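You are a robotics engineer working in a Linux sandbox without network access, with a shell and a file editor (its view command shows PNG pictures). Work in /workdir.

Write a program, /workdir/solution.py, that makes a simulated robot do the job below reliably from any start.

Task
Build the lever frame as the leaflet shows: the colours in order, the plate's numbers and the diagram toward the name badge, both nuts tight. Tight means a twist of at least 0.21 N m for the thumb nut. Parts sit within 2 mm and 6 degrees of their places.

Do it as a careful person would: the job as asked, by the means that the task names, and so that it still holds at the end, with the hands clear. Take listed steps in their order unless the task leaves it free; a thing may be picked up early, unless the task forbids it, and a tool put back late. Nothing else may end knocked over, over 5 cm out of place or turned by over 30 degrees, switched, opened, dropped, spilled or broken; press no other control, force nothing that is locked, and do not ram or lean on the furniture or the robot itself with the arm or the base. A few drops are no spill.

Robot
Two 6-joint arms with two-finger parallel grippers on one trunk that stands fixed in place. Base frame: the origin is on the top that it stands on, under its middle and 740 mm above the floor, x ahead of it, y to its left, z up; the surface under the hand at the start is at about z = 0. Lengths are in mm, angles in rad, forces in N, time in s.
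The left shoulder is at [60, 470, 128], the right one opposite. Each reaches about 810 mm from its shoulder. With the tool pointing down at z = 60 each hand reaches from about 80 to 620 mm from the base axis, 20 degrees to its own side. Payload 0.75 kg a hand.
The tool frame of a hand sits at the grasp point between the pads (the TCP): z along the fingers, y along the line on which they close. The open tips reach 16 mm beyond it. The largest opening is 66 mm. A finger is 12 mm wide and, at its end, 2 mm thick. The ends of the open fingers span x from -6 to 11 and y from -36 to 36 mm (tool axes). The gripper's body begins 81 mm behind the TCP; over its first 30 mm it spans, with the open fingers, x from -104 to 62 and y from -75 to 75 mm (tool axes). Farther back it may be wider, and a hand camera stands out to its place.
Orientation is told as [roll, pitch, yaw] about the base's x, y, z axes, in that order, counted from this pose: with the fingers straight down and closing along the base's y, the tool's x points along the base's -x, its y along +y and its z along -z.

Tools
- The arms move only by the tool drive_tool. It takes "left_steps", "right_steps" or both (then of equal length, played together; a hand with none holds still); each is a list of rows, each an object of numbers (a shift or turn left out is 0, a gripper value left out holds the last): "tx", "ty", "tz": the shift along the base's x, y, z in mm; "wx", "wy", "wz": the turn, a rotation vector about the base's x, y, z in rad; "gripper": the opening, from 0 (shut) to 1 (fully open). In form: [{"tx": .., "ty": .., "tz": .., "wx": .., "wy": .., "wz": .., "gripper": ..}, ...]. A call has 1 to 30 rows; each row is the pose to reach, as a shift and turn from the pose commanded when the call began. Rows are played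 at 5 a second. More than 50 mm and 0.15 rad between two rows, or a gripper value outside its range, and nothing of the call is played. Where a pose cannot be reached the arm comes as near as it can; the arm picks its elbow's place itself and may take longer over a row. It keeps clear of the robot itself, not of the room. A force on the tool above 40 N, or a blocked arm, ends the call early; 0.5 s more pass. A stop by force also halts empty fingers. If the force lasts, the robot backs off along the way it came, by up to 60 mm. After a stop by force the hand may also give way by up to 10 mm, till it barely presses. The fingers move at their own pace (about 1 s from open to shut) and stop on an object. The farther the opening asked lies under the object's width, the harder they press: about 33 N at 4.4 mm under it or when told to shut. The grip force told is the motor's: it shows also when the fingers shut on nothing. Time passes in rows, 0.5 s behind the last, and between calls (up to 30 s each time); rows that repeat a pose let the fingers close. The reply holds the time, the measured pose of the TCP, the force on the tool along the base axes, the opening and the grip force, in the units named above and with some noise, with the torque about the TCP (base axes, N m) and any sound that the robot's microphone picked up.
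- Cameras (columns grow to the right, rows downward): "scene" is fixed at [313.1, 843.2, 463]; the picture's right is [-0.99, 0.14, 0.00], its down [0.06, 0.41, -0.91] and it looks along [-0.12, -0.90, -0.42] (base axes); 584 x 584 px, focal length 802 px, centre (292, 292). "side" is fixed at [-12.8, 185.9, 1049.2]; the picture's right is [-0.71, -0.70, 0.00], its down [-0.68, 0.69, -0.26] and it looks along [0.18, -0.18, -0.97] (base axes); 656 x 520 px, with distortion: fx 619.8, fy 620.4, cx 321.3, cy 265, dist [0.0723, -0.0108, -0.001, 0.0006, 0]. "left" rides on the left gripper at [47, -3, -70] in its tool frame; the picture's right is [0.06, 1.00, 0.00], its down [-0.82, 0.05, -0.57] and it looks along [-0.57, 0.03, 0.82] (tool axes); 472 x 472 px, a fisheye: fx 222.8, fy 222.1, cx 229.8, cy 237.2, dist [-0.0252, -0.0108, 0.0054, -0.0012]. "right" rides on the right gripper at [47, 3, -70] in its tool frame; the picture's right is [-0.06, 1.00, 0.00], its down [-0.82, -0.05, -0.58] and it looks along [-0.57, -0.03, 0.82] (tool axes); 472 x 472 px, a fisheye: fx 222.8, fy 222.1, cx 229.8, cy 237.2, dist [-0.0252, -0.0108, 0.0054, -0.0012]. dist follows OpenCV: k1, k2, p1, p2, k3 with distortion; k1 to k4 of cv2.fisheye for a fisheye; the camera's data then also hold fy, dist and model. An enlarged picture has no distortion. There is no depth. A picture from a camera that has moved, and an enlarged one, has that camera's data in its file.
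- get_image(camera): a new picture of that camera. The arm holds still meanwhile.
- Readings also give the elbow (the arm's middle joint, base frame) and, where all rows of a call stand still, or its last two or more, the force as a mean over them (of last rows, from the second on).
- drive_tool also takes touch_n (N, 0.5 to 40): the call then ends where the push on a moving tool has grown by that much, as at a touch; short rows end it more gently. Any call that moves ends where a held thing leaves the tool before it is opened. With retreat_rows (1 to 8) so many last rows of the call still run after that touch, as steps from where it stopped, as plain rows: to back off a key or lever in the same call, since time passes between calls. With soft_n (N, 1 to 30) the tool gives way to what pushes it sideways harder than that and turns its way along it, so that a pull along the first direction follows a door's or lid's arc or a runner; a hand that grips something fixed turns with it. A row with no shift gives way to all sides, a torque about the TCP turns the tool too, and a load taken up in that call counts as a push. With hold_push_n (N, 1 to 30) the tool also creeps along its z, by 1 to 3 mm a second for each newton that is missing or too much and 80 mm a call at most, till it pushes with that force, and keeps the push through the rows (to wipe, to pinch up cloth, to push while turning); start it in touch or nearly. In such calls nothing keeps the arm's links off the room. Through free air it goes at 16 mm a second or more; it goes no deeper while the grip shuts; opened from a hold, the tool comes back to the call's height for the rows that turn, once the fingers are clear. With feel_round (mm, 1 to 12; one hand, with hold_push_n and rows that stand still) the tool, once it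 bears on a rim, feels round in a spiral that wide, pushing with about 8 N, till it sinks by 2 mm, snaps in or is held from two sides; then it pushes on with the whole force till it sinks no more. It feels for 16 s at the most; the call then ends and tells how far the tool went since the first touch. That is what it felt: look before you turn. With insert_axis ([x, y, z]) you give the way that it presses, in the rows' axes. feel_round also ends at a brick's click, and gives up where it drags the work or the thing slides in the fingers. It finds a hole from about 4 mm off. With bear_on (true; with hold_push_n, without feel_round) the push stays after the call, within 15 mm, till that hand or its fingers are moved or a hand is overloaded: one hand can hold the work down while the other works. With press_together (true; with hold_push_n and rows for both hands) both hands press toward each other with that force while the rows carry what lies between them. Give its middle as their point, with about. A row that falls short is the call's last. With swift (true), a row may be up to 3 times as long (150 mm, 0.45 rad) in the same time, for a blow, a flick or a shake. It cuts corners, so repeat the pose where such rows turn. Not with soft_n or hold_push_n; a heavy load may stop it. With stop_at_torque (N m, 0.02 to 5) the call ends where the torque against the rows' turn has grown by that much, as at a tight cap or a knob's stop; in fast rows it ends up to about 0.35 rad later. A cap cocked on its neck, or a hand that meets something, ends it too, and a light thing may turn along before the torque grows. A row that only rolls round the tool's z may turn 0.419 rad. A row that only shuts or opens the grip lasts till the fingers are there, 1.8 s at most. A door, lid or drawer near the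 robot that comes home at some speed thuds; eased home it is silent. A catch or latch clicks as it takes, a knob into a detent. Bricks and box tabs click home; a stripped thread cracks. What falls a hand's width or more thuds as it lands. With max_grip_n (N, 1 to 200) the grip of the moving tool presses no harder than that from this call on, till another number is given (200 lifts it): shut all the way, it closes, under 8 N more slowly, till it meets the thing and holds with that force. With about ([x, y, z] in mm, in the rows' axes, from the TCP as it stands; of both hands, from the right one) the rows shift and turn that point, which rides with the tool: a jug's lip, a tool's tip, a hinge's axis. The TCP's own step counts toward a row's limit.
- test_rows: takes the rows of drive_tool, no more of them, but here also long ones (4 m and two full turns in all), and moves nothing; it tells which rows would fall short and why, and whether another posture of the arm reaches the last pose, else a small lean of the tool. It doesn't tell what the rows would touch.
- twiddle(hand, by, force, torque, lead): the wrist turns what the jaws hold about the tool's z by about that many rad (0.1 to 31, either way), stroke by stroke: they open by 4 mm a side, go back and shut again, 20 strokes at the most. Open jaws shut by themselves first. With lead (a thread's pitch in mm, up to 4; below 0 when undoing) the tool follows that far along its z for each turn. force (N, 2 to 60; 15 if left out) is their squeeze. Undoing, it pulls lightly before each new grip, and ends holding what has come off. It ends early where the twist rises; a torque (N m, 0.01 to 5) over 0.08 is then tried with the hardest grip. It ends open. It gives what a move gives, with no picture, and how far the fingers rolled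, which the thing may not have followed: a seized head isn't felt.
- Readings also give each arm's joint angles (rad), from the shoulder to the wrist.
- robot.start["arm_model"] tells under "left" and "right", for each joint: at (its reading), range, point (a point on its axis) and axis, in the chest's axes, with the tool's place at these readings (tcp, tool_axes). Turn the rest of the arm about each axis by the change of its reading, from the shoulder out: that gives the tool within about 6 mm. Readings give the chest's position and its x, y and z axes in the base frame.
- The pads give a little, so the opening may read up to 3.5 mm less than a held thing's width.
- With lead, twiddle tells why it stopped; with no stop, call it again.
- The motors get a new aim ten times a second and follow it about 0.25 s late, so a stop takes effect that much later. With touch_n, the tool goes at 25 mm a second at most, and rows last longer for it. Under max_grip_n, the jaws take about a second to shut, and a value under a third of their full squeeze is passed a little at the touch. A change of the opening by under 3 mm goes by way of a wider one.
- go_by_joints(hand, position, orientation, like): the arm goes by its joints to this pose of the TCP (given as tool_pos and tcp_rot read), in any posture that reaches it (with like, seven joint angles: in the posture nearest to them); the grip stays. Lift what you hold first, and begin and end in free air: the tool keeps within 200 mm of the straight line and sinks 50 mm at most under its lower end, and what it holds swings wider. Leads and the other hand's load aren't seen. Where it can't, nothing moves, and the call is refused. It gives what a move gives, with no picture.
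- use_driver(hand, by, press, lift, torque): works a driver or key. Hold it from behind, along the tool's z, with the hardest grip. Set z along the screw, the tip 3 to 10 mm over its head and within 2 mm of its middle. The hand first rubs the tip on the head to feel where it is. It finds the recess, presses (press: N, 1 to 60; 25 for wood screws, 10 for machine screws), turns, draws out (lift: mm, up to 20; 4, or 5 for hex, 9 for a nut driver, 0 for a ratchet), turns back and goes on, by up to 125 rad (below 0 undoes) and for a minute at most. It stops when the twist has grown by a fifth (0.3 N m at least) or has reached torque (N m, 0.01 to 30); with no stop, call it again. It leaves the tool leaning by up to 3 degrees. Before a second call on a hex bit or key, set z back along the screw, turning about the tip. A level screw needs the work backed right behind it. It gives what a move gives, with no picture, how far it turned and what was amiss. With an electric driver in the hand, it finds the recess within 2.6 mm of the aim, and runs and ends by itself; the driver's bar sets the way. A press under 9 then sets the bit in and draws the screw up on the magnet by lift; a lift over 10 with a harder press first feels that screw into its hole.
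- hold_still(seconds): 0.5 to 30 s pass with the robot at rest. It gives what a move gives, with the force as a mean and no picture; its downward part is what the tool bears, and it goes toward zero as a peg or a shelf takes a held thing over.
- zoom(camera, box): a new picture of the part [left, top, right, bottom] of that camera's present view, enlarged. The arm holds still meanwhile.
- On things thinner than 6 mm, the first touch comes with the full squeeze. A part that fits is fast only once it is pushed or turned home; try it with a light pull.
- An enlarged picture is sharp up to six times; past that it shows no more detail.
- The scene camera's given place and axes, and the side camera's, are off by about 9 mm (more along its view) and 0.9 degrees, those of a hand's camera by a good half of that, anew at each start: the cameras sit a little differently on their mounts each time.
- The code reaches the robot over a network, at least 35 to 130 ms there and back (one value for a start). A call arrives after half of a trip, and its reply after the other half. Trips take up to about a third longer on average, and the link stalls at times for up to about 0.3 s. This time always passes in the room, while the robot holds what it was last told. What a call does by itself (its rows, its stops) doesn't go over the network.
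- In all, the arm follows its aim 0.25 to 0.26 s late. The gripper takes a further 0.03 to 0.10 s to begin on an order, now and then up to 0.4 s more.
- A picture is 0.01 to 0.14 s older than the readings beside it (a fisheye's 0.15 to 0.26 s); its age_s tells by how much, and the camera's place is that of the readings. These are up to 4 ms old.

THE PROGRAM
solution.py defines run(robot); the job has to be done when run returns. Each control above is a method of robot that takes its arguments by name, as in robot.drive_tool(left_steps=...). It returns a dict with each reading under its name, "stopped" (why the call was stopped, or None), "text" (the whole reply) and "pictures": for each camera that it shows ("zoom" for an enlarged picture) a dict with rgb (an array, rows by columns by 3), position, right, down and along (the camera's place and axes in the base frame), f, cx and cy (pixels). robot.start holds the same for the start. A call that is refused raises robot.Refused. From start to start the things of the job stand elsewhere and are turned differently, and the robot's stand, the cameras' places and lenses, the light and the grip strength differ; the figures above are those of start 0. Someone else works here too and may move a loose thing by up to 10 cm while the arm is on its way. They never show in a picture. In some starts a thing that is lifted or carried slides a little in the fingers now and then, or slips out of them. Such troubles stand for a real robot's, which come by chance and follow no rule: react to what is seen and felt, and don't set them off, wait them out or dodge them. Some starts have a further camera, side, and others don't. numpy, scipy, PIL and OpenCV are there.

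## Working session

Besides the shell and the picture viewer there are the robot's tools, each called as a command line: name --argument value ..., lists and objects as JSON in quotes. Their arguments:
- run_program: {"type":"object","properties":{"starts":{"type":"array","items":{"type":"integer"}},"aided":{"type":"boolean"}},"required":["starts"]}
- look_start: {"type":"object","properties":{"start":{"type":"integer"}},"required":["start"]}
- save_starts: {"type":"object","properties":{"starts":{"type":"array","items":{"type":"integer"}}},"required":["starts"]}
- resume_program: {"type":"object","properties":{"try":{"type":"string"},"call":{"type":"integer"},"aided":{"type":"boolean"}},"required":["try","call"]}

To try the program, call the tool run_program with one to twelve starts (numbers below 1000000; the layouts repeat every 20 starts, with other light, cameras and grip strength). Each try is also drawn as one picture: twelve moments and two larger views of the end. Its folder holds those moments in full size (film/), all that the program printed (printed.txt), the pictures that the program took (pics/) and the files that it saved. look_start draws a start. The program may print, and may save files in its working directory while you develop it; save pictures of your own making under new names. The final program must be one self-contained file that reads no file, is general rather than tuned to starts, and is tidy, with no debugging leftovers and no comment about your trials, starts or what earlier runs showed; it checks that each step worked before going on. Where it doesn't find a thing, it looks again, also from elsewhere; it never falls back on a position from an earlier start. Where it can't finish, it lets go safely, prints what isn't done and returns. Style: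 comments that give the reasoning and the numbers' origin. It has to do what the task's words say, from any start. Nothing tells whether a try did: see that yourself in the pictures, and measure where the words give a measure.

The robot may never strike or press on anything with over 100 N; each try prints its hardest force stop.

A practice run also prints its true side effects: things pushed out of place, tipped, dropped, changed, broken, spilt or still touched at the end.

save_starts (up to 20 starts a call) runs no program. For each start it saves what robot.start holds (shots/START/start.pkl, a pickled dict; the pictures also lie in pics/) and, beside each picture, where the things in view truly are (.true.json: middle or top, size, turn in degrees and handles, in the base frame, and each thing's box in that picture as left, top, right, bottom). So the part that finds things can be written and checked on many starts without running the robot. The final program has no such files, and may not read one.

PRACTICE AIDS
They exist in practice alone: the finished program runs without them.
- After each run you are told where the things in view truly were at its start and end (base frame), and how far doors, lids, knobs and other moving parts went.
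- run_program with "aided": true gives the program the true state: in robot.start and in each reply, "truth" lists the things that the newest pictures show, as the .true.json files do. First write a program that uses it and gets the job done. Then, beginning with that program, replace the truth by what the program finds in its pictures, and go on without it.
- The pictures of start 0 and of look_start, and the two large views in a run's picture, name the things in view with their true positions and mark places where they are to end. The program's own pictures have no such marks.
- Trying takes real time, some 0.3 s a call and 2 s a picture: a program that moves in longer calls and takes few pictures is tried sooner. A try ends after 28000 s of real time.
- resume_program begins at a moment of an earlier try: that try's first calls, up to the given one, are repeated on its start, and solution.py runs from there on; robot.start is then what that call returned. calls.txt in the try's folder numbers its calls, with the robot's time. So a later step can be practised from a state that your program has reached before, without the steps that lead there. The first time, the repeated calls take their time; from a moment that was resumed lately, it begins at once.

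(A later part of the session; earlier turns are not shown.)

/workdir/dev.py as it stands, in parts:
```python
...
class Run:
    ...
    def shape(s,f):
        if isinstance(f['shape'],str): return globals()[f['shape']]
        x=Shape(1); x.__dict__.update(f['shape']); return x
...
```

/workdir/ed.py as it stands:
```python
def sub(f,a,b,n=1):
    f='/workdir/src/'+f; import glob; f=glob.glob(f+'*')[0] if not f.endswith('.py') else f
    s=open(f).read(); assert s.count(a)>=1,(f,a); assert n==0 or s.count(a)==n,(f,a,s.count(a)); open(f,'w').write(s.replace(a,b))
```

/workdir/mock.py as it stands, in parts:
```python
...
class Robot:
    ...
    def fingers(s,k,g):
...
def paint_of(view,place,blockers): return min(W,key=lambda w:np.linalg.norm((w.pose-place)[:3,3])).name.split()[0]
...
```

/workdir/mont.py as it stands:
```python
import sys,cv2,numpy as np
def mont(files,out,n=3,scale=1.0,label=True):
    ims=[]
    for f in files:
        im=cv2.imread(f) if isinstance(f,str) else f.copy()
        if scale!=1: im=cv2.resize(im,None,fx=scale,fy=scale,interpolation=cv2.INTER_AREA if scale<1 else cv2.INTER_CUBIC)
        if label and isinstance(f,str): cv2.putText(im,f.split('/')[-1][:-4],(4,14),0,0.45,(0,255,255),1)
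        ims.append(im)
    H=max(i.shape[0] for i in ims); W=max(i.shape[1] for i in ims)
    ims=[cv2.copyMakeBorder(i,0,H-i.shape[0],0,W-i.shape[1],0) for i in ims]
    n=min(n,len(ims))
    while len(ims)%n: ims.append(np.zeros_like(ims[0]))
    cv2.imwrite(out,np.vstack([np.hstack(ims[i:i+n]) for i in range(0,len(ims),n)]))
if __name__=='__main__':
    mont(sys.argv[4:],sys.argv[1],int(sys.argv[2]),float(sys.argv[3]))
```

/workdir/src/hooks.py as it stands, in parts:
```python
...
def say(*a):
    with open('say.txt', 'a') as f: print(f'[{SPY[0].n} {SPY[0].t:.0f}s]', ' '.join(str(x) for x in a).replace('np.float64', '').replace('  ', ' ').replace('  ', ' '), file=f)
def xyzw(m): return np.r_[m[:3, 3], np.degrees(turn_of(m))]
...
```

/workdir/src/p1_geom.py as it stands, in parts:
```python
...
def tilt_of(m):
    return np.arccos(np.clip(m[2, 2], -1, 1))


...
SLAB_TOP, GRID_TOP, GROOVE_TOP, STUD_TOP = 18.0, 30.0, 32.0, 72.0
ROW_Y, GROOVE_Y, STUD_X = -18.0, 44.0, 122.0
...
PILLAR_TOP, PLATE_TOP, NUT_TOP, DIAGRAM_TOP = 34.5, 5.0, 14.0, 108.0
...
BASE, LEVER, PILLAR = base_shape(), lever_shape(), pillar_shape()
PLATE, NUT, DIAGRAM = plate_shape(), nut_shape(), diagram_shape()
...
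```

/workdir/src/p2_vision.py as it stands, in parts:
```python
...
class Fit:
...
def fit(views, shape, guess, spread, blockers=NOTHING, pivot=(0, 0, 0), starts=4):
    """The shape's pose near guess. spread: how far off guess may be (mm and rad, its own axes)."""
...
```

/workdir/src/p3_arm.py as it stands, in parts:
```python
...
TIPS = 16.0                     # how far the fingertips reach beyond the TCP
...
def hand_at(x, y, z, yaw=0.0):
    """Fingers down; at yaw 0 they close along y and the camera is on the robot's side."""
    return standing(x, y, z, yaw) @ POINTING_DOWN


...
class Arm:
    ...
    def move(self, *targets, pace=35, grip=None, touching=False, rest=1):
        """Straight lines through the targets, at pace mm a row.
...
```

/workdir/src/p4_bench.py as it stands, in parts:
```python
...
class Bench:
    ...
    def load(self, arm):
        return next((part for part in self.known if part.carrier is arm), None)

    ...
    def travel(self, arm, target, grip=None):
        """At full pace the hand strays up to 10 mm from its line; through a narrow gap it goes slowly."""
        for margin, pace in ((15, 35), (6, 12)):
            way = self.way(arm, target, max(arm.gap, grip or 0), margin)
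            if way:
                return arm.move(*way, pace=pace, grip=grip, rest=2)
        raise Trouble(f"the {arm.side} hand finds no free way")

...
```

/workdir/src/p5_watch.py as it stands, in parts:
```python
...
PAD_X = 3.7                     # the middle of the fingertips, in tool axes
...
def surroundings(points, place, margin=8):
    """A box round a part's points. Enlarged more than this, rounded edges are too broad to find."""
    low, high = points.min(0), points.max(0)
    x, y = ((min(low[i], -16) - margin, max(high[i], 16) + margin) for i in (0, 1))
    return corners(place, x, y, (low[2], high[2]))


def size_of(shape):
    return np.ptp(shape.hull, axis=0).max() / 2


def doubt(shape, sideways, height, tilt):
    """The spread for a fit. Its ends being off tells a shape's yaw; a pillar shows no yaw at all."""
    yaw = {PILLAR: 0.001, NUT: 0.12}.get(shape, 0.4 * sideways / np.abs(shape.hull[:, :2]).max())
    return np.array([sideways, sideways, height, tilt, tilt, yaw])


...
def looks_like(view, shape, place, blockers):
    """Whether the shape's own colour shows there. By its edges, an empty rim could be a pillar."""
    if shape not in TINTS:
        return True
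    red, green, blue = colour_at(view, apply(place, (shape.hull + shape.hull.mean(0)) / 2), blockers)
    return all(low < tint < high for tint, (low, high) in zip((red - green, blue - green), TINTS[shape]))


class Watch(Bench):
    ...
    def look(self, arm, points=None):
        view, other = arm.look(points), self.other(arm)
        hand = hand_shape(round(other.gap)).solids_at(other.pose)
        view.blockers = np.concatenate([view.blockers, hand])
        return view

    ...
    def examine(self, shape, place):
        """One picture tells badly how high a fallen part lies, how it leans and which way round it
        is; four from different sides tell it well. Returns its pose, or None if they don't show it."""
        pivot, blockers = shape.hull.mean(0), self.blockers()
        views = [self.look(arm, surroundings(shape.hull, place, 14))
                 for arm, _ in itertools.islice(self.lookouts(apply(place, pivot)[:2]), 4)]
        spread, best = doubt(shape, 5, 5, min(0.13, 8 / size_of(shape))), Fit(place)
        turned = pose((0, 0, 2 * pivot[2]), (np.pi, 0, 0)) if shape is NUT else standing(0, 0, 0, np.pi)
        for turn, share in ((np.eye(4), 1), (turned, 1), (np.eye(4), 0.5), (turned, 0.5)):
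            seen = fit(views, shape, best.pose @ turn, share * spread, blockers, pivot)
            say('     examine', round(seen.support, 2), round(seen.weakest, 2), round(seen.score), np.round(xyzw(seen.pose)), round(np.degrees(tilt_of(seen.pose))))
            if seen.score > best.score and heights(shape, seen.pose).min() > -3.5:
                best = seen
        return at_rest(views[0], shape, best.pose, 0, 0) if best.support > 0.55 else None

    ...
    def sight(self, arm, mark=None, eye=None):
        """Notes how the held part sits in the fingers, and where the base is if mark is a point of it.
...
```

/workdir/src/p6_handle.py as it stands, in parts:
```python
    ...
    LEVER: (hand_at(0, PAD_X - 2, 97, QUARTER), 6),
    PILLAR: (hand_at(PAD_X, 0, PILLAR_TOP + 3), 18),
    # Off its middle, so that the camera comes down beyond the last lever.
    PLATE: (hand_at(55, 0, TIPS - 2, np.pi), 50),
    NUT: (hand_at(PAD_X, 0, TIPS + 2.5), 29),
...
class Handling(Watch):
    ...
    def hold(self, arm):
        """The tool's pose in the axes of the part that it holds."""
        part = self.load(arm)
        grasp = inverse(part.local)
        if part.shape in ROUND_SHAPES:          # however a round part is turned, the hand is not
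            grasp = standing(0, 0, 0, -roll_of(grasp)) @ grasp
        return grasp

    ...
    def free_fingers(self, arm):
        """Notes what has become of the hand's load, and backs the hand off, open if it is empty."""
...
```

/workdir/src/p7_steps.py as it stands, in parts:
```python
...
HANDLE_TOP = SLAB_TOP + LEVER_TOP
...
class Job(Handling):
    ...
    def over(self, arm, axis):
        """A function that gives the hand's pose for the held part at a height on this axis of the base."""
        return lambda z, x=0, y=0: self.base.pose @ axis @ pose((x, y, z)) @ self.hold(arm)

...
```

```bash
cd /workdir; cat src/p7_steps.py; cat src/hooks.py; cat build.py; cat src/dev_a.py
```

```text
# ----------------------------------------------------------------------------------------------
# The leaflet's steps
# ----------------------------------------------------------------------------------------------

PLATE_Z = SLAB_TOP + PILLAR_TOP
NUT_Z = PLATE_Z + PLATE_TOP
HANDLE_TOP = SLAB_TOP + LEVER_TOP
STAR = np.arange(7) * 6 * np.pi / 7
THREAD_START = 65.0             # a nut slides this far down its stud before the thread takes it
LEDGE = 57.5                    # under its thread the stud is thicker, and a hole can catch there
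STROKE = np.pi / 6              # either way; any farther and the fingers meet the end lever
# The wrist's own friction reads as 0.02 to 0.07 N m, and the hardest grip slips at 0.35 to 0.5.
SEATED = 0.135                  # N m: more than a free nut takes
TIGHT = 0.33                    # N m: the 0.21 asked, that friction, and twice the reading's noise


class Job(Handling):
    def dip_in(self, arm, eye, part, seat, corner, mouth, lean, way):
        """Sockets and groove have under 0.5 mm of play and no chamfer, and the arm is good to 1 mm.
        So the part leans, dips its lowest corner in, slides it into the mouth's corner, and stands up.

        way: the corner's places, in mm inward of and above the mouth's corner, and the lean's share."""
        inward, mark = -np.sign(corner), apply(seat, mouth)

        def at(x, y, z, share):
            dipped = pose(np.add(mouth, [x * inward[0], y * inward[1], z]), share * np.radians(lean))
            return self.base.pose @ seat @ dipped @ pose(np.negative(corner)) @ self.hold(arm)

        self.travel(arm, at(*way[0]))
        if eye is not arm:
            self.travel(eye, self.base.pose @ pose((-60, -85, 225), (0.7, 0, 0)) @ hand_at(0, 0, 0, QUARTER), WIDEST)
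            self.sight(arm, mark, eye)
        for _ in range(4):
            arm.move(at(2, 2, 9, 1), pace=10)
            self.sight(arm, mark, eye)
            arm.move(at(2, 2, 3, 1), pace=5)
            arm.settle(at(2, 2, 3, 1), 0.8, apply(part.local, corner), turn=0.015 if eye is arm else 0.008)
            arm.move(*[at(*place) for place in way[1:]], at(-0.5, -0.5, -mouth[2] - 0.5, 0),
                     touching=True, pace=1.5)
            self.sight(arm, mark, eye)
            say('SEAT', part.name, np.round(xyzw(inverse(self.base.pose @ seat) @ part.pose), 1))
            if self.height(part) < SLAB_TOP + 6:            # on the rim it would be 12 mm up
                self.let_go(arm, 9, 50)
                return self.confirm(eye, part, seat, 4)
            arm.move(at(0, 0, 6, 0), touching=True, pace=5)
        raise Trouble(f"the {part.name} does not go in")

    def set_lever(self, lever, x):
        self.fetch(self.left, lever)
        way = [(12, 0, 24, 0.5), (2, 2, -2.5, 1), (-2, -2, -5, 1), (-1.5, -1.5, -9, 0.5)]
        self.dip_in(self.left, self.left, lever, standing(x, ROW_Y, SLAB_TOP), (-9, -22, 0),
                    (-9.3, -22.3, GRID_TOP - SLAB_TOP), (3, -4.5, 0), way)

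    def set_diagram(self, diagram):
        """The hand that holds the diagram sees it edge-on, so the other one watches from the front.
        It swings in the fingers if its foot drags, so it goes to one wall after the other."""
        self.fetch(self.right, diagram)
        way = [(2, 0, 24, 0.5), (3, 2, -2.5, 1), (3, -2, -4, 1), (2, -0.3, -5, 1), (-2, -0.3, -6, 1),
               (-2, -0.5, -9, 0.9)]
        self.dip_in(self.right, self.left, diagram, standing(0, GROOVE_Y, SLAB_TOP), (80, 6, 0),
                    (80.4, 6.4, GROOVE_TOP - SLAB_TOP), (-6, 3, 0), way)

    def over(self, arm, axis):
        """A function that gives the hand's pose for the held part at a height on this axis of the base."""
        return lambda z, x=0, y=0: self.base.pose @ axis @ pose((x, y, z)) @ self.hold(arm)

    def push_past(self, arm, axis, height, radii):
        """Lowers the held part past a height at which it can catch, and returns whether it went.

        If it catches, it is stirred in a star, which crosses the middle from all sides."""
        part, at = self.load(arm), self.over(arm, axis)
        for radius in radii:
            star = [at(height - 4, radius * np.cos(a), radius * np.sin(a)) for a in STAR if radius]
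            arm.move(*star, at(height - 7.5), touching=True, pace=1.7)
            self.sight(arm)
            say('PAST', height, radius, np.round(xyzw(inverse(self.base.pose @ axis) @ part.pose), 1), round(self.height(part) - height, 1))
            if self.height(part) < height - 2.5:
                return True
        return False

    def slip_on(self, arm, axis, top, mark, lookout):
        """Lines the held part's holes up over what ends at height top, and slips it on.

        lookout: how far above and beside that the part is while the camera takes aim."""
        part, at = self.load(arm), self.over(arm, axis)
        for _ in range(5):
            arm.move(at(top + lookout[0], lookout[1]), pace=10)
            self.sight(arm, mark)
            arm.move(at(top + 3), pace=5)
            arm.settle(at(top + 3), 0.5, part.local[:3, 3], turn=0.006 if part.shape is PLATE else 0.015)
            say('over', np.round(xyzw(inverse(self.base.pose @ axis) @ part.pose), 1))
            if self.push_past(arm, axis, top, (0, 2.5)):
                return
            arm.move(at(top + 6), touching=True, pace=5)
        raise Trouble(f"the {part.name} does not slip on")

    def pass_ledge(self, arm, axis):
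        if not self.push_past(arm, axis, LEDGE, (0, 1.5, 2.5, 3.5)):
            raise Trouble(f"the {self.load(arm).name} catches on a stud")

    def stud(self, side):
        """The hand that works at a stud, and the stud's axes: its camera goes on the outer side."""
        arm = self.right if side > 0 else self.left
        return arm, standing(side * STUD_X, ROW_Y, 0, np.pi * (side > 0))

    def put_on_stud(self, part, side):
        arm, stud = self.stud(side)
        self.fetch(arm, part)
        self.travel(arm, self.over(arm, stud)(STUD_TOP + 32, 12))
        # From 20 mm above and 12 mm aside, the camera sees the stud's top past the part.
        self.slip_on(arm, stud, STUD_TOP, apply(stud, (0, 0, STUD_TOP)), (20, 12))

    def set_pillar(self, pillar, side):
        arm, stud = self.stud(side)
        self.put_on_stud(pillar, side)
        self.pass_ledge(arm, stud)
        arm.move(self.over(arm, stud)(SLAB_TOP - 1), touching=True, pace=4)
        self.let_go(arm, 12, 45)
        self.confirm(arm, pillar, raised(stud, SLAB_TOP), 5)

    def threaded(self, plate):
        """Whether some of the levers stand in the plate's slots."""
        place = inverse(self.base.pose) @ plate.pose
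        return (np.hypot(place[0, 3], place[1, 3] - ROW_Y) < 12 and abs(yaw_of(place)) < 0.1
                and PLATE_Z - 5 < heights(PLATE, place).min() < HANDLE_TOP - 3)

    def slide_down(self, arm, axis, lowest):
        """A plate that rubs on the levers swings in the fingers and jams, so it goes down in stages,
        and is made level and lined up again before each."""
        plate, at = self.load(arm), self.over(arm, axis)
        for _ in range(10):
            height = self.height(plate)
            if height < lowest + 5:
                return
            arm.settle(at(height - 1), 0.7, plate.local[:3, 3], height=3, turn=0.008, tries=3)
            arm.move(at(max(height - 15, lowest)), touching=True, pace=3)
            self.sight(arm)
            say('SLIDE', np.round(xyzw(inverse(self.base.pose @ axis) @ plate.pose), 1), round(self.height(plate), 1))
        raise Trouble("the plate sticks on the levers")

    def set_plate(self, plate):
        row = standing(0, ROW_Y, 0)
        handles = row @ pose((0, 1.5, 0))       # the middle of the levers' handles and catches
        if self.threaded(plate):                # a try has failed: take it near its higher end
            side = np.sign(plate.pose[2, 0]) or 1
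            arm = self.stud(side)[0]
            self.grasp(arm, plate, hand_at(side * 95, 0, TIPS - 2, np.pi * (side > 0)), 50, WIDEST)
            self.sight(arm)
        else:
            side, arm = 1, self.right
            self.fetch(arm, plate)
            self.travel(arm, self.over(arm, handles)(HANDLE_TOP + 22, 0, -30))      # not to hide the base
            self.sight(arm, (STUD_X, ROW_Y, STUD_TOP))
        try:
            if self.height(plate) > HANDLE_TOP - 3:
                self.slip_on(arm, handles, HANDLE_TOP, None, (9, 0))
            self.slide_down(arm, handles, STUD_TOP + 12)
            if self.height(plate) > STUD_TOP - 3:
                self.slip_on(arm, row, STUD_TOP, (side * STUD_X, ROW_Y, STUD_TOP), (8, 0))
            self.pass_ledge(arm, row)
        except Trouble:
            if self.threaded(plate):            # pulled up askew, it would jam and lift the frame
                self.let_go(arm, 12, 0)
                self.forget(plate, fell=True)
            raise
        self.let_go(arm, 12, 95)
        self.confirm(arm, plate, raised(row, PLATE_Z), 3)

    def set_nut(self, nut, side):
        arm, stud = self.stud(side)
        place = inverse(self.base.pose @ stud) @ nut.pose
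        if nut.carrier in self.arms or np.linalg.norm(place[:2, 3]) > 5 or place[2, 3] > STUD_TOP - 3:
            self.put_on_stud(nut, side)
            self.let_go(arm, 11, 0)
            z = THREAD_START
        else:                                   # its thread may have taken, so it is not pulled off
            z = np.clip(place[2, 3], NUT_Z, THREAD_START)
            self.park(self.other(arm))
            above = self.base.pose @ stud @ raised(HOLDS[NUT][0], z + 25)
            self.travel(arm, self.in_the_clear(arm, above, 39), 39)
            arm.move(above, pace=10)
        self.tighten(arm, nut, stud, z + self.confirm(arm, nut, raised(stud, z), 4))

    def tighten(self, arm, nut, stud, z):
        """Runs the nut down with a light grip, which slips when it is home, and then tightens it.

        With a pitch of 1.25 mm it takes some 40 strokes; after every ten the hand takes aim anew."""
        def at(turn, height):
            return self.base.pose @ stud @ standing(0, 0, height, turn) @ hand_at(PAD_X - 0.5, 0, TIPS)

        def run_down(tips):
            """Up to ten light strokes; whether the twist rose beyond the wrist's own friction."""
            aim = tips
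            for _ in range(10):
                arm.twist(at(-STROKE, aim), grip=0, squeeze=12)
                say('   s', arm.torque, arm.gap, np.round(xyzw(inverse(at(-STROKE, tips)) @ arm.pose), 1))
                if arm.gap < 24:
                    raise Trouble("the nut is not between the fingers")
                if arm.torque > SEATED:
                    return True
                aim += 0.4 * difference(at(-STROKE, tips), arm.pose)[2]     # the hand creeps
                arm.twist(at(STROKE, aim), grip=39)
            return False

        def pull_tight(tips):
            """One stroke with the hardest grip, in steps that add 0.07 N m once the nut is seated."""
            for turn in np.arange(STROKE, -STROKE, -0.05):
                before = arm.torque
                arm.twist(at(turn, tips), grip=0 if turn == STROKE else None)
                say('   t', round(np.degrees(turn)), arm.torque, arm.gap, np.round(xyzw(inverse(at(turn, tips)) @ arm.pose), 1))
                if (before + arm.torque) / 2 > TIGHT:
                    return True
            return False

        home = False
        for _ in range(16):
            tips = max(z, NUT_Z + 4)
            arm.move(at(STROKE, tips), pace=5, grip=39)
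            arm.settle(at(STROKE, tips), 0.7)
            felt = (pull_tight if home else run_down)(tips)
            arm.grip(39)
            if home and felt:
                arm.move(raised(at(0, tips), 25), pace=10)
                return self.confirm(arm, nut, raised(stud, NUT_Z), 3)
            arm.twist(at(0, tips))
            sunk = -self.confirm(arm, nut, raised(stud, z), 4)
            z -= sunk
            say('nut z', round(z, 1))
            # The light grip may slip over the nut's corners unfelt, so its height counts as well:
            # ten strokes take a free nut down by 1.6 mm.
            home = not home and (felt or z < NUT_Z + 1.2 or sunk < 0.7)
        raise Trouble("the nut does not get tight")

    def take_stock(self):
        if self.base not in self.known:
            self.survey()
        self.known = [self.base]                # on a second try, one part may have passed for another
        self.find(self.levers)
        self.find([self.diagram, self.plate] + self.pillars + self.nuts)

    def steps(self):
        """What the leaflet shows, in its order: each step's name, its method, the part and its place."""
        steps = [(f"the {lever.name}", self.set_lever, lever, x) for lever, x in zip(self.levers, SOCKET_X)]
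        sides = (("left", -1), ("right", 1))
        for parts in (self.pillars, self.nuts):
            parts.sort(key=lambda part: -part.pose[1, 3])
        steps += [(f"the {name} pillar", self.set_pillar, p, side) for p, (name, side) in zip(self.pillars, sides)]
        steps += [("the plate", self.set_plate, self.plate)]
        steps += [(f"the {name} nut", self.set_nut, n, side) for n, (name, side) in zip(self.nuts, sides)]
        return steps + [("the diagram", self.set_diagram, self.diagram)]

    def manage(self, step, *arguments, tries=6):
        """Tries a step again and again, and returns whether it worked."""
        failed = 0
        while failed < tries:
            try:
                if failed and arguments:
                    self.recover(arguments[0])
                step(*arguments)
                return True
            except (Trouble, self.robot.Refused, np.linalg.LinAlgError) as trouble:
                print("Setback:", trouble)
                say('TROUBLE', trouble, report(self, *arguments[:1]))
                failed += 3 if isinstance(trouble, Lost) else 1     # that was many looks already
        return False

    def withdraw(self):
        """Leaves both hands empty and clear of the work."""
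        def empty(arm):
            self.free_fingers(arm)
            if self.load(arm):
                self.set_down(arm, None)

        for step, arm in itertools.product((empty, self.park), self.arms):
            self.manage(functools.partial(step, arm), tries=2)


def run(robot):
    job = Job(robot)
    stocked = job.manage(job.take_stock)
    steps = job.steps()
    while stocked and steps and job.manage(*steps[0][1:]):
        print("Fitted:", steps.pop(0)[0])
    job.withdraw()
    print("Not done: " + ", ".join(step[0] for step in steps) if steps else "The lever frame is built.")
# ---- development hooks ----
import pickle, base64, zlib, time, os, traceback
np.set_printoptions(precision=2, suppress=True, linewidth=170)
LOG = dict(fits=[], moves=[], looks=[], truth=[], notes=[], replies=[], pics=[])
T0, CAP = [time.time()], [3600]
class Spy:
    def __init__(s, robot, n=0):
        s.r, s.n, s.start, s.Refused, s.t, s.truth = robot, n, robot.start, robot.Refused, 0, {}
        s.see(robot.start)
    def see(s, out):
        s.t = out.get('time', s.t)
        tr = out.get('truth')
        if tr:
            LOG['truth'].append((s.n, tr))
    def __getattr__(s, name):
        if name.startswith('__'): raise AttributeError(name)
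        def call(**k):
            if time.time() - T0[0] > CAP[0]: raise RuntimeError('real-time cap')
            out = getattr(s.r, name)(**k); s.n += 1; s.see(out)
            for c, p in (out.get('pictures') or {}).items(): p['call'] = s.n; p['cam'] = c; LOG['pics'].append(s.n)
            if name not in ('zoom', 'get_image'):
                LOG['replies'].append((s.n, name, {a: b for a, b in k.items() if 'steps' not in a}, {a: b for a, b in out.items() if a not in ('pictures', 'truth', 'arm_model')}))
            return out
        return call
SPY = [None]
def shape_name(shape):
    return next((k for k, v in globals().items() if v is shape), None) or shape
def light(v):
    return ({k: x for k, x in v.lens.items() if k != 'rgb'}, v.camera, v.blockers)
_fit = fit
def fit(views, shape, guess, spread, blockers=NOTHING, pivot=(0, 0, 0), starts=4):
    f = _fit(views, shape, guess, spread, blockers, pivot, starts)
    name = shape_name(shape)
    LOG['fits'].append(dict(views=[light(v) for v in views], shape=name if isinstance(name, str) else dict(name.__dict__), guess=guess, spread=spread, blockers=blockers, pivot=pivot, starts=starts,
                            pose=f.pose, support=f.support, count=f.count, weakest=f.weakest, information=f.information, n=SPY[0].n))
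    return f
_move = Arm.move
def move(self, *a, **k):
    before = self.joints
    try: return _move(self, *a, **k)
    finally: LOG['moves'].append(dict(n=SPY[0].n, side=self.side, before=before, goal=self.goal, joints=self.joints, aim=self.solve(self.aim, self.joints), heading=self.heading, sag=self.sag, k=k,
                                      off=difference(self.pose, self.forward(self.goal + self.offsets)[0]), tool=self.pose))
Arm.move = move
_look = Arm.look
def look(self, points=None):
    v = _look(self, points)
    LOG['looks'].append(dict(n=SPY[0].n, side=self.side, view=light(v), joints=self.joints, gap=self.gap, tool=self.pose, mount=self.mount, offsets=self.offsets))
    return v
Arm.look = look
def freeze(o):
    if isinstance(o, Spy): return ('@spy',)
    if isinstance(o, Shape): return ('@shape', shape_name(o))
    if isinstance(o, dict): return {k: freeze(v) for k, v in o.items()}
    if isinstance(o, list): return [freeze(v) for v in o]
    if isinstance(o, tuple): return ('@tuple', [freeze(v) for v in o])
    if type(o).__name__ in ('Arm', 'Job', 'Part', 'Fit'): return ('@obj', type(o).__name__, id(o), freeze(o.__dict__))
    if isinstance(o, np.ndarray) and o.dtype == np.uint8: return np.zeros_like(o)
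    return o
def thaw(o, seen):
    if isinstance(o, tuple) and o and isinstance(o[0], str) and o[0][:1] == '@':
        if o[0] == '@spy': return SPY[0]
        if o[0] == '@tuple': return tuple(thaw(o[1], seen))
        if o[0] == '@shape': return globals()[o[1]]
        if o[2] not in seen:
            seen[o[2]] = x = object.__new__(globals()[o[1]]); x.__dict__.update(thaw(o[3], seen))
        return seen[o[2]]
    if isinstance(o, dict): return {k: thaw(v, seen) for k, v in o.items()}
    if isinstance(o, list): return [thaw(v, seen) for v in o]
    return o
def checkpoint(job, name):
    SPY[0].hold_still(seconds=0.5)
    pickle.dump((SPY[0].n, freeze(job)), open(f'ck_{name}.pkl', 'wb')); say('checkpoint', name)
def restore():
    SPY[0].n, state = pickle.loads(zlib.decompress(base64.b64decode(CKPT)))
    job = thaw(state, {}); JOB.append(job)
    for p in job.levers + job.pillars + job.nuts + [job.base, job.plate, job.diagram]: p.__dict__.setdefault('fell', False); p.__dict__.setdefault('width', 0)
    job.parts = job.levers + job.pillars + job.nuts + [job.plate, job.diagram]
    for a in job.arms: a.__dict__.setdefault('bias', np.zeros(3))
    return job
def say(*a):
    with open('say.txt', 'a') as f: print(f'[{SPY[0].n} {SPY[0].t:.0f}s]', ' '.join(str(x) for x in a).replace('np.float64', '').replace('  ', ' ').replace('  ', ' '), file=f)
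def xyzw(m): return np.r_[m[:3, 3], np.degrees(turn_of(m))]
JOB = []
_init = Bench.__init__
def init(self, robot): JOB.append(self); _init(self, robot)
Bench.__init__ = init
_run = globals().get('run')
def run(robot):
    SPY[0] = Spy(robot); t = T0[0] = time.time()
    try: experiment(SPY[0])
    except Exception:
        traceback.print_exc(limit=-3, file=__import__('sys').stdout)
        if JOB: pickle.dump((SPY[0].n, freeze(JOB[-1])), open('ck_fail.pkl', 'wb'))
    finally:
        pickle.dump(LOG, open('log.pkl', 'wb')); print('calls', SPY[0].n, 'time', SPY[0].t, 'real', round(time.time() - t))

def truth_now(word):
    seen = {}
    for n, tr in LOG['truth'][-3:]:
        for t in tr:
            if word in t['name']: seen[(t['name'], *np.round(t['centre'], -1))] = t
    return [(t['centre'], t['yaw'], t['tilt']) for t in seen.values()]
def report(job, part=None):
    if part is None: return ''
    checkpoint(job, 'trouble%d' % SPY[0].n)
    return 'thought', np.round(xyzw(part.pose)), 'true', truth_now(part.name.split()[0]), 'base', truth_now('base')
_manage = Job.manage
def manage(self, step, *a, **k):
    if a: say('STEP', step.__name__, a[0].name)
    ok = _manage(self, step, *a, **k)
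    if ok and a and (a[0] in (self.levers[-1], self.pillars[-1], self.plate, self.nuts[-1])): checkpoint(self, a[0].name.split()[-1])
    return ok
Job.manage = manage
"""python3 build.py            -> final solution.py
   python3 build.py X [ckpt]   -> dev build with hooks + src/dev_X.py (ckpt: a pickle to embed as CKPT)"""
import sys,glob,base64,zlib
parts=[open(f).read() for f in sorted(glob.glob('/workdir/src/p[0-9]*.py'))]
if len(sys.argv)>1:
    parts.append(open('/workdir/src/hooks.py').read())
    if len(sys.argv)>2: parts.append('CKPT=%r\n'%base64.b64encode(zlib.compress(open(sys.argv[2],'rb').read())))
    parts.append(open(f'/workdir/src/dev_{sys.argv[1]}.py').read())
src='\n'.join(parts); compile(src,'solution.py','exec'); open('/workdir/solution.py','w').write(src); print(len(src.splitlines()),'lines')
def experiment(robot):
    _run(robot)
```

```bash
cd /workdir; cat ed.py; cat mock.py; cat mocks.sh; cat lg.sh; cat dev.py
```

```text
def sub(f,a,b,n=1):
    f='/workdir/src/'+f; import glob; f=glob.glob(f+'*')[0] if not f.endswith('.py') else f
    s=open(f).read(); assert s.count(a)>=1,(f,a); assert n==0 or s.count(a)==n,(f,a,s.count(a)); open(f,'w').write(s.replace(a,b))
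"""Logic test without the simulator: ideal vision, a crude world. python3 mock.py START SEED [slip] [move] [-v]"""
import sys,pickle,json,glob,time,collections
import numpy as np, cv2
for f in sorted(glob.glob('/workdir/src/p[0-9]*.py')): exec(compile(open(f).read(),f,'exec'))
np.set_printoptions(precision=1,suppress=True,linewidth=170)
VERB='-v' in sys.argv; args=[a for a in sys.argv[1:] if a[0]!='-']
START,SEED=int(args[0]),int(args[1]); SLIP=float(args[2]) if len(args)>2 else 0; MOVE=float(args[3]) if len(args)>3 else 0
ONLY=args[4] if len(args)>4 else ''
rng=np.random.default_rng(SEED)
def xyzw(m): return np.r_[m[:3,3],np.degrees(turn_of(m))]
def say(*a):
    if VERB or a[0] in('TROUBLE',): print(f'[{R.n} {R.t:.0f}]',*a)
def report(job,part=None): return ''
class Thing:
    def __init__(s,name,shape,p): s.name,s.shape,s.pose,s.holder,s.local=name,shape,p,None,None
SH={'base':BASE,'signal':LEVER,'pillar':PILLAR,'plate':PLATE,'nut':NUT,'diagram':DIAGRAM}
W=[]
for c in ['scene','side','left','right']:
    try: th=json.load(open(f'shots/{START}/pics/000_{c}.true.json'))['things']
    except FileNotFoundError: continue
    for t in th:
        sh=next((v for k,v in SH.items() if k in t['name']),None)
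        if sh and not any(np.linalg.norm(w.pose[:2,3]-t['centre'][:2])<3 for w in W):
            W.append(Thing(t['name'],sh,standing(*t['centre'][:2],{BASE:0,PLATE:18}.get(sh,6),np.radians(t['yaw']))))
assert len(W)==13,len(W)
B=next(w for w in W if w.shape is BASE)
class Refused(Exception): pass
class Robot:
    Refused=Refused
    def __init__(s):
        s.start=pickle.load(open(f'shots/{START}/start.pkl','rb')); s.t=0; s.n=0; s.k={}; s.calls=collections.Counter(); s.bumps={}
        for side in('left','right'):
            k=object.__new__(Arm); k.side=side; m,ch=s.start['arm_model'][side],np.array(s.start['chest position'])
            k.home=np.array(m['at'])[JOINTS]; k.points=np.array(m['point'])[JOINTS]+ch; k.axes=unit(np.array(m['axis'])[JOINTS]); k.limits=np.array(m['range'])[JOINTS]
            k.home_tool=from_axes(*m['tool_axes'],m['tcp']+ch); k.q=k.home.copy(); k.gap=66.; k.cmd=hand_at(*k.home_tool[:3,3]); k.qc=k.solve(k.cmd,k.q); k.bias=k.qc-k.q-DROOP*s.reach(k); k.tq=0.02
            k.pic=s.start['pictures'][side]; k.mount=inverse(k.home_tool)@camera_of(k.pic); k.nut=None; k.squeeze=200; s.k[side]=k
    def reach(s,k): return np.linalg.norm((apply(k.forward(k.q)[0],(0,0,-110))-k.points[1])[:2])/400
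    def reply(s,name,dt):
        s.n+=1; s.t+=dt+0.15; s.calls[name]+=1; out=dict(stopped=None,text='',time=s.t)
        for side,k in s.k.items():
            m=k.forward(k.q)[0]; r=(m@POINTING_DOWN)[:3,:3]
            out[side+'_tool_pos']=m[:3,3]; out[side+'_tcp_rot']=[np.arctan2(r[2,1],r[2,2]),-np.arcsin(r[2,0]),np.arctan2(r[1,0],r[0,0])]
            out[side+'_joint angles']=np.insert(k.q,2,0); out[side+'_finger_gap']=k.gap; out[side+'_ft_torque']=[0,0,k.tq]
        return out
    def hold_still(s,seconds): return s.reply('hold',seconds)
    def test_rows(s,**k): return s.reply('test',0)
    def get_image(s,camera,name=None):
        k=s.k[camera]; c=k.forward(k.q)[0]@k.mount; out=s.reply('pic',0)
        out['pictures']={name or camera:dict(k.pic,position=c[:3,3],right=c[:3,0],down=c[:3,1],along=c[:3,2])}; return out
    def zoom(s,camera,box):
        assert 0<=box[0]<box[2]<=472 and 0<=box[1]<box[3]<=472,box
        return s.get_image(camera,'zoom')
    def land(s,w,fall):
        w.holder=None; loc=inverse(B.pose)@w.pose
        if not fall:
            seats={LEVER:[standing(x,ROW_Y,18) for x in SOCKET_X],PILLAR:[standing(x,ROW_Y,18) for x in(-122,122)],NUT:[standing(x,ROW_Y,65) for x in(-122,122)],PLATE:[standing(0,ROW_Y,PLATE_Z)],DIAGRAM:[standing(0,44,18)]}[w.shape]
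            for seat in seats:
                if np.linalg.norm(loc[:3,3]-seat[:3,3])<6:
                    w.pose=B.pose@seat
                    if w.shape in ROUND_SHAPES: w.pose=level(w.pose@standing(0,0,0,yaw_of(loc)),seat[2,3])
                    elif abs(wrap(yaw_of(loc)))>0.2: print('!! WRONG WAY ROUND',w.name)
                    return
            h=heights(w.shape,w.pose).min()
            if h>4: print('!! let go in the air',w.name,h)
            if tilt_of(w.pose)<0.15: w.pose=level(w.pose,0)
            else: w.pose=raised(w.pose,-h)
            if VERB: print('   put down',w.name,xyzw(w.pose))
            return
        rests=[np.eye(4)]+TOPPLED.get(w.shape,[])*3
        for _ in range(200):
            p=standing(*(w.pose[:2,3]+rng.normal(size=2)*(30+_)),0,rng.uniform(-np.pi,np.pi) if w.shape not in(PLATE,DIAGRAM) else yaw_of(w.pose)+rng.normal()*.2)@rests[rng.integers(len(rests))]
            if all(clearance(w.shape,p,o.shape,o.pose)>1 for o in W if o is not w) and clearance(w.shape,p,LEAFLET,np.eye(4))>1: break
        w.pose=p; print(f'[{s.n}] ** dropped',w.name,xyzw(p))
    def fingers(s,k,g):
        tool=k.forward(k.q)[0]; held=next((w for w in W if w.holder is k),None)
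        if g>k.gap+1 or g>60:
            k.gap=g; k.nut=None
            if held: s.land(held,False)
        elif g<k.gap-1 and not held and not k.nut:
            pts=np.array([(x,y,z) for x in(-1,3.7,8.5) for z in(4,8,11,13,15.5) for y in np.arange(-k.gap/2,k.gap/2,.25)])
            for w in W:
                if w is B: continue
                so=w.shape.solids_at(w.pose); ins=(so[...,:3]@apply(tool,pts).T+so[...,3:]<0).all(1).any(0)
                if ins.any():
                    lo,hi=pts[ins,1].min(),pts[ins,1].max()
                    if hi-lo<g: continue
                    k.gap=hi-lo-.5
                    if w.shape is NUT and k.gap>23: k.gap=28.
                    if w.shape is PILLAR and 13<k.gap<18: k.gap=17.
                    VERB and print('   grasp',w.name,xyzw(inverse(w.pose)@tool@POINTING_DOWN),lo,hi); loc=inverse(B.pose)@w.pose
                    if w.shape is NUT and abs(abs(loc[0,3])-122)<1 and abs(loc[1,3]-ROW_Y)<1: k.nut=w; return
                    w.holder=k; w.local=inverse(tool)@w.pose; w.local[1,3]-=(lo+hi)/2; w.pose=tool@w.local; return
            k.gap=g
    def drive_tool(s,left_steps=None,right_steps=None,max_grip_n=None):
        k=s.k['left' if left_steps else 'right']; rows=left_steps or right_steps; assert 1<=len(rows)<=30; c0=k.cmd; dt=0.5
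        if max_grip_n: k.squeeze=max_grip_n
        for r in rows:
            c=moved(c0,np.array([r[a] for a in('tx','ty','tz','wx','wy','wz')])); d=difference(c,k.cmd)
            assert np.linalg.norm(d[:3])<=50 and np.linalg.norm(d[3:])<=0.15,d
            k.cmd=c; dt+=0.2; before=k.forward(k.q)[0]
            try: k.qc=k.solve(c,k.qc)
            except Trouble: print('!! unreachable row',c[:3,3])
            if (k.qc<k.limits[:,0]).any() or (k.qc>k.limits[:,1]).any(): s.bumps.setdefault((k.side,'joint limit'),(s.n,k.qc.round(2))); 
            rc=s.reach(k); aim=k.qc-k.bias-DROOP*rc; lag=FRICTION_LAG*[1,rc,1,1,1,1]
            k.q=np.clip(k.q,aim-lag,aim+lag); tool=k.forward(k.q)[0]
            if 'gripper' in r: assert 0<=r['gripper']<=1; s.fingers(k,r['gripper']*66); dt+=0.6
            k.tq=0.02 if not k.nut else k.tq
            if k.nut:
                turn=-difference(tool,before)[5]; z=k.nut.pose[2,3]-turn*4/6.283; k.nut.pose[2,3]=max(z,NUT_Z)
                if z<NUT_Z: k.tq=min(k.tq+turn*1.43,0.2 if k.squeeze<20 else .42)
            for w in W:
                if w.holder is k:
                    w.pose=tool@w.local
                    if ONLY in w.name and heights(w.shape,w.pose).min()>30 and np.linalg.norm(d[:3])>15 and rng.random()<SLIP: s.land(w,True); k.gap=0.3
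            held=next((w for w in W if w.holder is k),None); o=s.k['right' if k.side=='left' else 'left']
            for nm,sh,p in [('hand',hand_shape(round(k.gap)),tool)]+([(held.name,held.shape,held.pose)] if held else []):
                for n2,s2,p2 in [(w.name,w.shape,w.pose) for w in W if w is not held and w is not k.nut]+[('leaflet',LEAFLET,np.eye(4)),('other hand',hand_shape(66),o.forward(o.q)[0])]:
                    if np.linalg.norm(p2[:3,3]-p[:3,3])>330 and n2!='leaflet': continue
                    fitting=nm!='hand' and(n2==B.name or 'plate' in nm and('signal' in n2 or 'pillar' in n2))
                    g=clearance(sh,p,s2,p2)
                    if g<-2.5 and not fitting: s.bumps.setdefault((k.side,nm,n2),(s.n,round(g,1)))
                if heights(sh,p).min()<-3: s.bumps.setdefault((k.side,nm,'table'),(s.n,round(heights(sh,p).min(),1)))
            if MOVE and not held and np.linalg.norm(d[:3])>20 and rng.random()<MOVE:
                free=[w for w in W if not w.holder and ONLY in w.name and w is not B and np.linalg.norm((w.pose-B.pose)[:2,3])>140]
                if free:
                    w=min(free,key=lambda w:np.linalg.norm((w.pose-tool)[:2,3]))
                    for _ in range(50):
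                        p=moved(w.pose,np.r_[rng.uniform(-70,70,2),0,0,0,rng.normal()*.2])
                        if all(clearance(w.shape,p,o.shape,o.pose)>5 for o in W if o is not w) and clearance(w.shape,p,LEAFLET,np.eye(4))>5 and clearance(w.shape,p,hand_shape(66),tool)>5: w.pose=p; print(f'[{s.n}] ** moved',w.name,xyzw(p)); break
        return s.reply('drive',dt)
R=Robot()
def fit(views,shape,guess,spread,blockers=NOTHING,pivot=(0,0,0),starts=4):
    if shape not in SH.values(): return Fit(np.eye(4),110,100,.9,np.eye(6)*1e3)
    for w in W:
        if w.shape is shape:
            p=w.pose; d=difference(inverse(guess)@p,np.eye(4))
            if shape in ROUND_SHAPES:
                per=np.pi/6 if shape is NUT else 1e-3; p=p@standing(0,0,0,-(d[5]-wrap(d[5],per))); d=difference(inverse(guess)@p,np.eye(4)); d[5]=0
            d[:3]=apply(inverse(guess)@p,pivot)-pivot
            if (np.abs(d)<3.5*np.array(spread)+[.5,.5,.5,.01,.01,.01]).all():
                n=sum(Outline(v,shape,p,blockers).weights.sum() for v in views)
                if n>=8: return Fit(p,n,.9*n,.8,np.diag([100]*3+[1e7]*3))
    return Fit(guess,100,30,.2,np.eye(6))
def search(view,shape,rests,middle,half,yaws,blockers=NOTHING,most=8,possible=None):
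    out=[]
    for w in W:
        if w.shape is shape and np.abs(w.pose[:2,3]-middle).max()<half and not w.holder and(possible is None or possible(w.pose)):
            ok=any(np.linalg.norm(difference(standing(*w.pose[:2,3],0,y)@standing(0,0,r[2,3])@from_axes(*r[:3,:3].T,(0,0,0)),w.pose)*[0,0,.025,1,1,1])<.35 for y in yaws for r in rests) or shape in ROUND_SHAPES and any(abs(tilt_of(r)-tilt_of(w.pose))<.2 and abs(r[2,3]-w.pose[2,3])<12 for r in rests)
            if ok and Outline(view,shape,w.pose,blockers).weights.sum()>.15*len(shape.points): out.append(w.pose)
    return out[:most]
def paint_of(view,place,blockers): return min(W,key=lambda w:np.linalg.norm((w.pose-place)[:3,3])).name.split()[0]
import builtins
def print(*a,**k):
    if VERB or not str(a[0]).startswith(('Fitted','Setback')): builtins.print(*a,**k)
t=time.time(); run(R)
print('start',START,'seed',SEED,'sim',round(R.t),'cpu',round(time.time()-t),dict(R.calls),'\n bumps',R.bumps)
bad=[w.name for w in W if w is not B and (np.abs((inverse(B.pose)@w.pose)[:2,3])>[130,50]).any() or w.holder]
print(' ends',[k.forward(k.q)[0][:3,3] for k in R.k.values()],'OFF:',bad)
#!/bin/bash
# mocks.sh "args" "args" ... two at a time
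printf '%s\n' "$@" | xargs -P2 -I{} sh -c 'OMP_NUM_THREADS=1 OPENBLAS_NUM_THREADS=1 timeout 280 python3 /workdir/mock.py {} > "/tmp/mk_{}.txt" 2>&1'
for a in "$@"; do echo "== $a"; cut -c1-200 "/tmp/mk_$a.txt" | tail -${N:-14}; done
#!/bin/bash
# lg.sh RUN from to : log lines between these calls
f=runs/$1/say.txt; [ -f $f ] || f=runs/$1/printed.txt
awk -v a=$2 -v b=$3 '/^\[[0-9]+ /{n=substr($1,2)+0; if(n>=a&&n<=b) print}' $f | sed 's/(the readings are from after the stop)//; s/; the commanded pose is now the measured one//; s/array//' | cut -c1-${W:-200}
import sys,pickle,json,time,glob,os
import numpy as np, cv2
for f in sorted(glob.glob('/workdir/src/p[0-9]*.py')): exec(open(f).read())
from mont import mont
np.set_printoptions(precision=2,suppress=True,linewidth=170)
def xyzw(m): return np.r_[m[:3,3],np.degrees(turn_of(m))]
def overlay(view,items,scale=1,im=None):
    if im is None: im=cv2.resize(view.lens['rgb'][:,:,::-1],None,fx=scale,fy=scale,interpolation=cv2.INTER_CUBIC)
    for shape,place,bl in items:
        o=Outline(view,shape,place,bl)
        if not len(o.pixels): continue
        d=view.edge_offsets(o.pixels,o.normals,2)
        for u,n,e,w in zip(o.pixels,o.normals,d,o.weights):
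            if w<0.05: continue
            p=(u+0.5)*scale-0.5; t=np.array([-n[1],n[0]])*1.2*scale**.5
            cv2.line(im,tuple(np.round((p-t)*16).astype(int)),tuple(np.round((p+t)*16).astype(int)),(0,255,0) if abs(e)<0.7 else (0,0,255),1,cv2.LINE_AA,4)
    return im
def truth(s):
    th={}
    for c in ['scene','side','left','right']:
        p=f'/workdir/shots/{s%20}/pics/000_{c}.true.json'
        if os.path.exists(p):
            for t in json.load(open(p))['things']: th[t['name']]=t
    return th
class Run:
    def __init__(s,name):
        s.dir=glob.glob(f'/workdir/runs/{name}')[0]; s.log=pickle.load(open(s.dir+'/log.pkl','rb')); s.__dict__.update(s.log); s.start=int(s.dir.split('start')[-1])
        files=sorted(glob.glob(s.dir+'/pics/*.png'),key=lambda f:int(os.path.basename(f).split('_')[0]))
        calls=s.log.get('pics') or [int(l.split()[0]) for l in open(s.dir+'/calls.txt') if l.split()[-1] in('zoom','get_image')]
        s.file=dict(zip(calls[::-1],files[::-1]))
    def rgb(s,lens): return cv2.imread(s.file[lens['call']])[:,:,::-1].copy()
    def view(s,v): return View(dict(v[0],rgb=s.rgb(v[0])),v[1],v[2])
    def shape(s,f):
        if isinstance(f['shape'],str): return globals()[f['shape']]
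        x=Shape(1); x.__dict__.update(f['shape']); return x
    def show(s,n,scale=1):
        "all fits made on the picture of call n"
        im=None
        for f in s.fits:
            for v in f['views']:
                if v[0]['call']==n: im=overlay(s.view(v),[(s.shape(f),f['pose'],f['blockers'])],scale,im)
        if im is None: im=cv2.resize(cv2.imread(s.file[n]),None,fx=scale,fy=scale)
        cv2.putText(im,str(n),(4,16),0,0.55,(0,255,255),2); return im
    def true(s,n=None):
        "newest truth of each thing up to call n"
        out={}
        for k,tr in s.truth:
            if n is not None and k>n: break
            for t in tr: out[t['name']]=t
        return out
def mkarm(fr):
    a=object.__new__(Arm); a.__dict__.update(fr[3]); return a

def say(*a): print(*a)
def thaw(o, seen):
    if isinstance(o, tuple) and o and isinstance(o[0], str) and o[0][:1] == '@':
        if o[0] == '@spy': return None
        if o[0] == '@tuple': return tuple(thaw(o[1], seen))
        if o[0] == '@shape': return globals()[o[1]]
        if o[2] not in seen:
            seen[o[2]] = x = object.__new__(globals()[o[1]]); x.__dict__.update(thaw(o[3], seen))
        return seen[o[2]]
    if isinstance(o, dict): return {k: thaw(v, seen) for k, v in o.items()}
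    if isinstance(o, list): return [thaw(v, seen) for v in o]
    return o
def loadjob(run,name='fail'): return thaw(pickle.load(open(glob.glob(f'/workdir/runs/{run}')[0]+f'/ck_{name}.pkl','rb'))[1],{})
```

```bash
cd /workdir; cat > e.py <<'EOF'
from ed import sub
sub('p5','''        views = [self.look(arm, surroundings(shape.hull, place, 14))
''','''        views = [self.look(arm, surroundings(shape.hull, place, max(14, 45 - size_of(shape))))
''')
sub('p5','''            seen = fit(views, shape, best.pose @ turn, share * spread, blockers, pivot)
            say('     examine', round(seen.support, 2), round(seen.weakest, 2), round(seen.score), np.round(xyzw(seen.pose)), round(np.degrees(tilt_of(seen.pose))))
''','''            joint = fit(views, shape, best.pose @ turn, share * spread, blockers, pivot).pose
            # The camera's poses are half a mm off each, so the edges are counted view by view.
            each = [fit([view], shape, joint, doubt(shape, 0.6, 0.6, 0.004), blockers, pivot, starts=1)
                    for view in views]
            seen = Fit(joint, sum(one.shown for one in each), sum(one.count for one in each))
            say('     examine', round(seen.support, 2), round(seen.score), np.round(xyzw(seen.pose)), round(np.degrees(tilt_of(seen.pose))))
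''')
sub('p5','if best.support > 0.55 else None','if best.support > 0.6 else None')
# deeper grips
sub('p6','''    PILLAR: (hand_at(PAD_X, 0, PILLAR_TOP + 3), 18),''','''    PILLAR: (hand_at(PAD_X, 0, TIPS + 12), 18),''')
sub('p6','''    PLATE: (hand_at(55, 0, TIPS - 2, np.pi), 50),''','''    PLATE: (hand_at(55, 0, TIPS - 6, np.pi), 50),''')
sub('p7','hand_at(side * 95, 0, TIPS - 2, np.pi * (side > 0))','hand_at(side * 95, 0, TIPS - 6, np.pi * (side > 0))')
sub('p7','''        arm.move(self.over(arm, stud)(SLAB_TOP - 1), touching=True, pace=4)
''','''        # The hand's body must stay over the end lever, so the pillar slides down the rest by itself.
        lowest = max(SLAB_TOP - 1, HANDLE_TOP + 4 - 81 - self.hold(arm)[2, 3] - 8)
        arm.move(self.over(arm, stud)(lowest), touching=True, pace=4)
''')
EOF
grep -n "def hand_shape" -A8 src/p1_geom.py; grep -n "s.solid((-42, 28)" src/p1_geom.py
```

```text
355:def hand_shape(gap):
356-    """The whole hand, as the fixed cameras show it: fingers, rail, fisheye and a second camera."""
357-    s = fingers_shape(gap)
358-    s.solid((30, 66), span(14), (-92, -62))
359-    s.solid((-108, -30), span(27), (-140, -93))
360-    s.solid(span(35), span(35), (-200, -120))
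361-    return s
362-
363-
350:    s.solid((-42, 28), span(80), (-120, -80))
```

```bash
cd /workdir; python3 - <<'EOF'
s=open('e.py').read()
a=s.index("sub('p7','''        arm.move(self.over(arm, stud)(SLAB_TOP - 1)")
s=s[:a]+'''
sub('p7',"""        arm.move(self.over(arm, stud)(SLAB_TOP - 1), touching=True, pace=4)
""","""        # Any lower and the hand's body would meet the end lever; the pillar slides down the rest.
        arm.move(self.over(arm, stud)(SLAB_TOP + 9), touching=True, pace=4)
""")
sub('p7',"""            self.travel(arm, self.over(arm, handles)(HANDLE_TOP + 22, 0, -30))      # not to hide the base
            self.sight(arm, (STUD_X, ROW_Y, STUD_TOP))
""","""            # Beside the levers the plate does not hide the base, and it can be made level again
            # if it has swung in the fingers.
            beside = functools.partial(self.over(arm, handles), HANDLE_TOP + 26, 0, -42)
            self.travel(arm, beside())
            self.sight(arm, (STUD_X, ROW_Y, STUD_TOP))
            arm.move(beside(), self.over(arm, handles)(HANDLE_TOP + 26), pace=10)
""")
sub('p6',"""        for arm in self.arms:
            self.free_fingers(arm)
        if self.base""","""        for arm in sorted(self.arms, key=lambda arm: not self.load(arm)):
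            self.free_fingers(arm)
        if self.base""")
sub('p7','tries=6):','tries=8):')
'''
open('e.py','w').write(s)
EOF
python3 e.py && python3 - <<'EOF'
s=open('/workdir/mock.py').read()
s=s.replace("def paint_of(","def looks_like(view,shape,place,blockers): return True\ndef paint_of(",1)
open('/workdir/mock.py','w').write(s)
EOF
N=8 ./mocks.sh "0 1" "7 2" "3 3 0.02 0.005" "12 4 0.02 0.005"
```

```text
== 0 1
[187 256] TROUBLE the pillar is not seen in its place 
[231 334] TROUBLE not found: pillar 
[273 405] TROUBLE not found: pillar 
[315 476] TROUBLE not found: pillar 
Not done: the left pillar, the right pillar, the plate, the left nut, the right nut, the diagram
start 0 seed 1 sim 479 cpu 42 {'hold': 10, 'pic': 128, 'drive': 178, 'test': 2} 
 bumps {}
 ends [array([289.5, 310.4, 223.9]), array([ 291.1, -310.7,  225.6])] OFF: ['slotted plate', 'spacer pillar', 'track diagram', 'thumb nut', 'thumb nut']
== 7 2
[187 255] TROUBLE the pillar is not seen in its place 
[229 330] TROUBLE not found: pillar 
[269 398] TROUBLE not found: pillar 
[309 467] TROUBLE not found: pillar 
Not done: the left pillar, the right pillar, the plate, the left nut, the right nut, the diagram
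start 7 seed 2 sim 470 cpu 45 {'hold': 10, 'pic': 128, 'drive': 172, 'test': 2} 
 bumps {}
 ends [array([290.3, 310.5, 223.9]), array([ 289.7, -311. ,  225.5])] OFF: ['slotted plate', 'spacer pillar', 'track diagram', 'thumb nut', 'thumb nut']
== 3 3 0.02 0.005
[470] ** moved slotted plate [ 321.5 -349.5   18.     0.     0.   -84.1]
[501] ** moved slotted plate [ 310.6 -359.5   18.     0.     0.   -87.2]
[503 821] TROUBLE not found: pillar 
[541 885] TROUBLE not found: pillar 
Not done: the left pillar, the right pillar, the plate, the left nut, the right nut, the diagram
start 3 seed 3 sim 888 cpu 59 {'hold': 16, 'pic': 202, 'drive': 323, 'test': 3} 
 bumps {('left', 'hand', 'white signal lever'): (83, np.float64(-3.8))}
 ends [array([290.2, 309.3, 223.9]), array([ 290. , -309. ,  225.7])] OFF: ['slotted plate', 'track diagram', 'thumb nut', 'thumb nut']
== 12 4 0.02 0.005
[251 358] TROUBLE the right hand finds no free way 
[255 360] TROUBLE the right hand finds no free way 
[259 361] TROUBLE the right hand finds no free way 
[272] ** moved slotted plate [ 295.9 -258.2   18.     0.     0.  -104.3]
Not done: the white lever, the left pillar, the right pillar, the plate, the left nut, the right nut, the diagram
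start 12 seed 4 sim 384 cpu 155 {'hold': 18, 'pic': 94, 'drive': 145, 'test': 16} 
 bumps {}
 ends [array([290.7, 309.3, 223.5]), array([ 287. , -307.3,  224.4])] OFF: ['white signal lever', 'slotted plate', 'spacer pillar', 'spacer pillar', 'track diagram', 'thumb nut', 'thumb nut']
```

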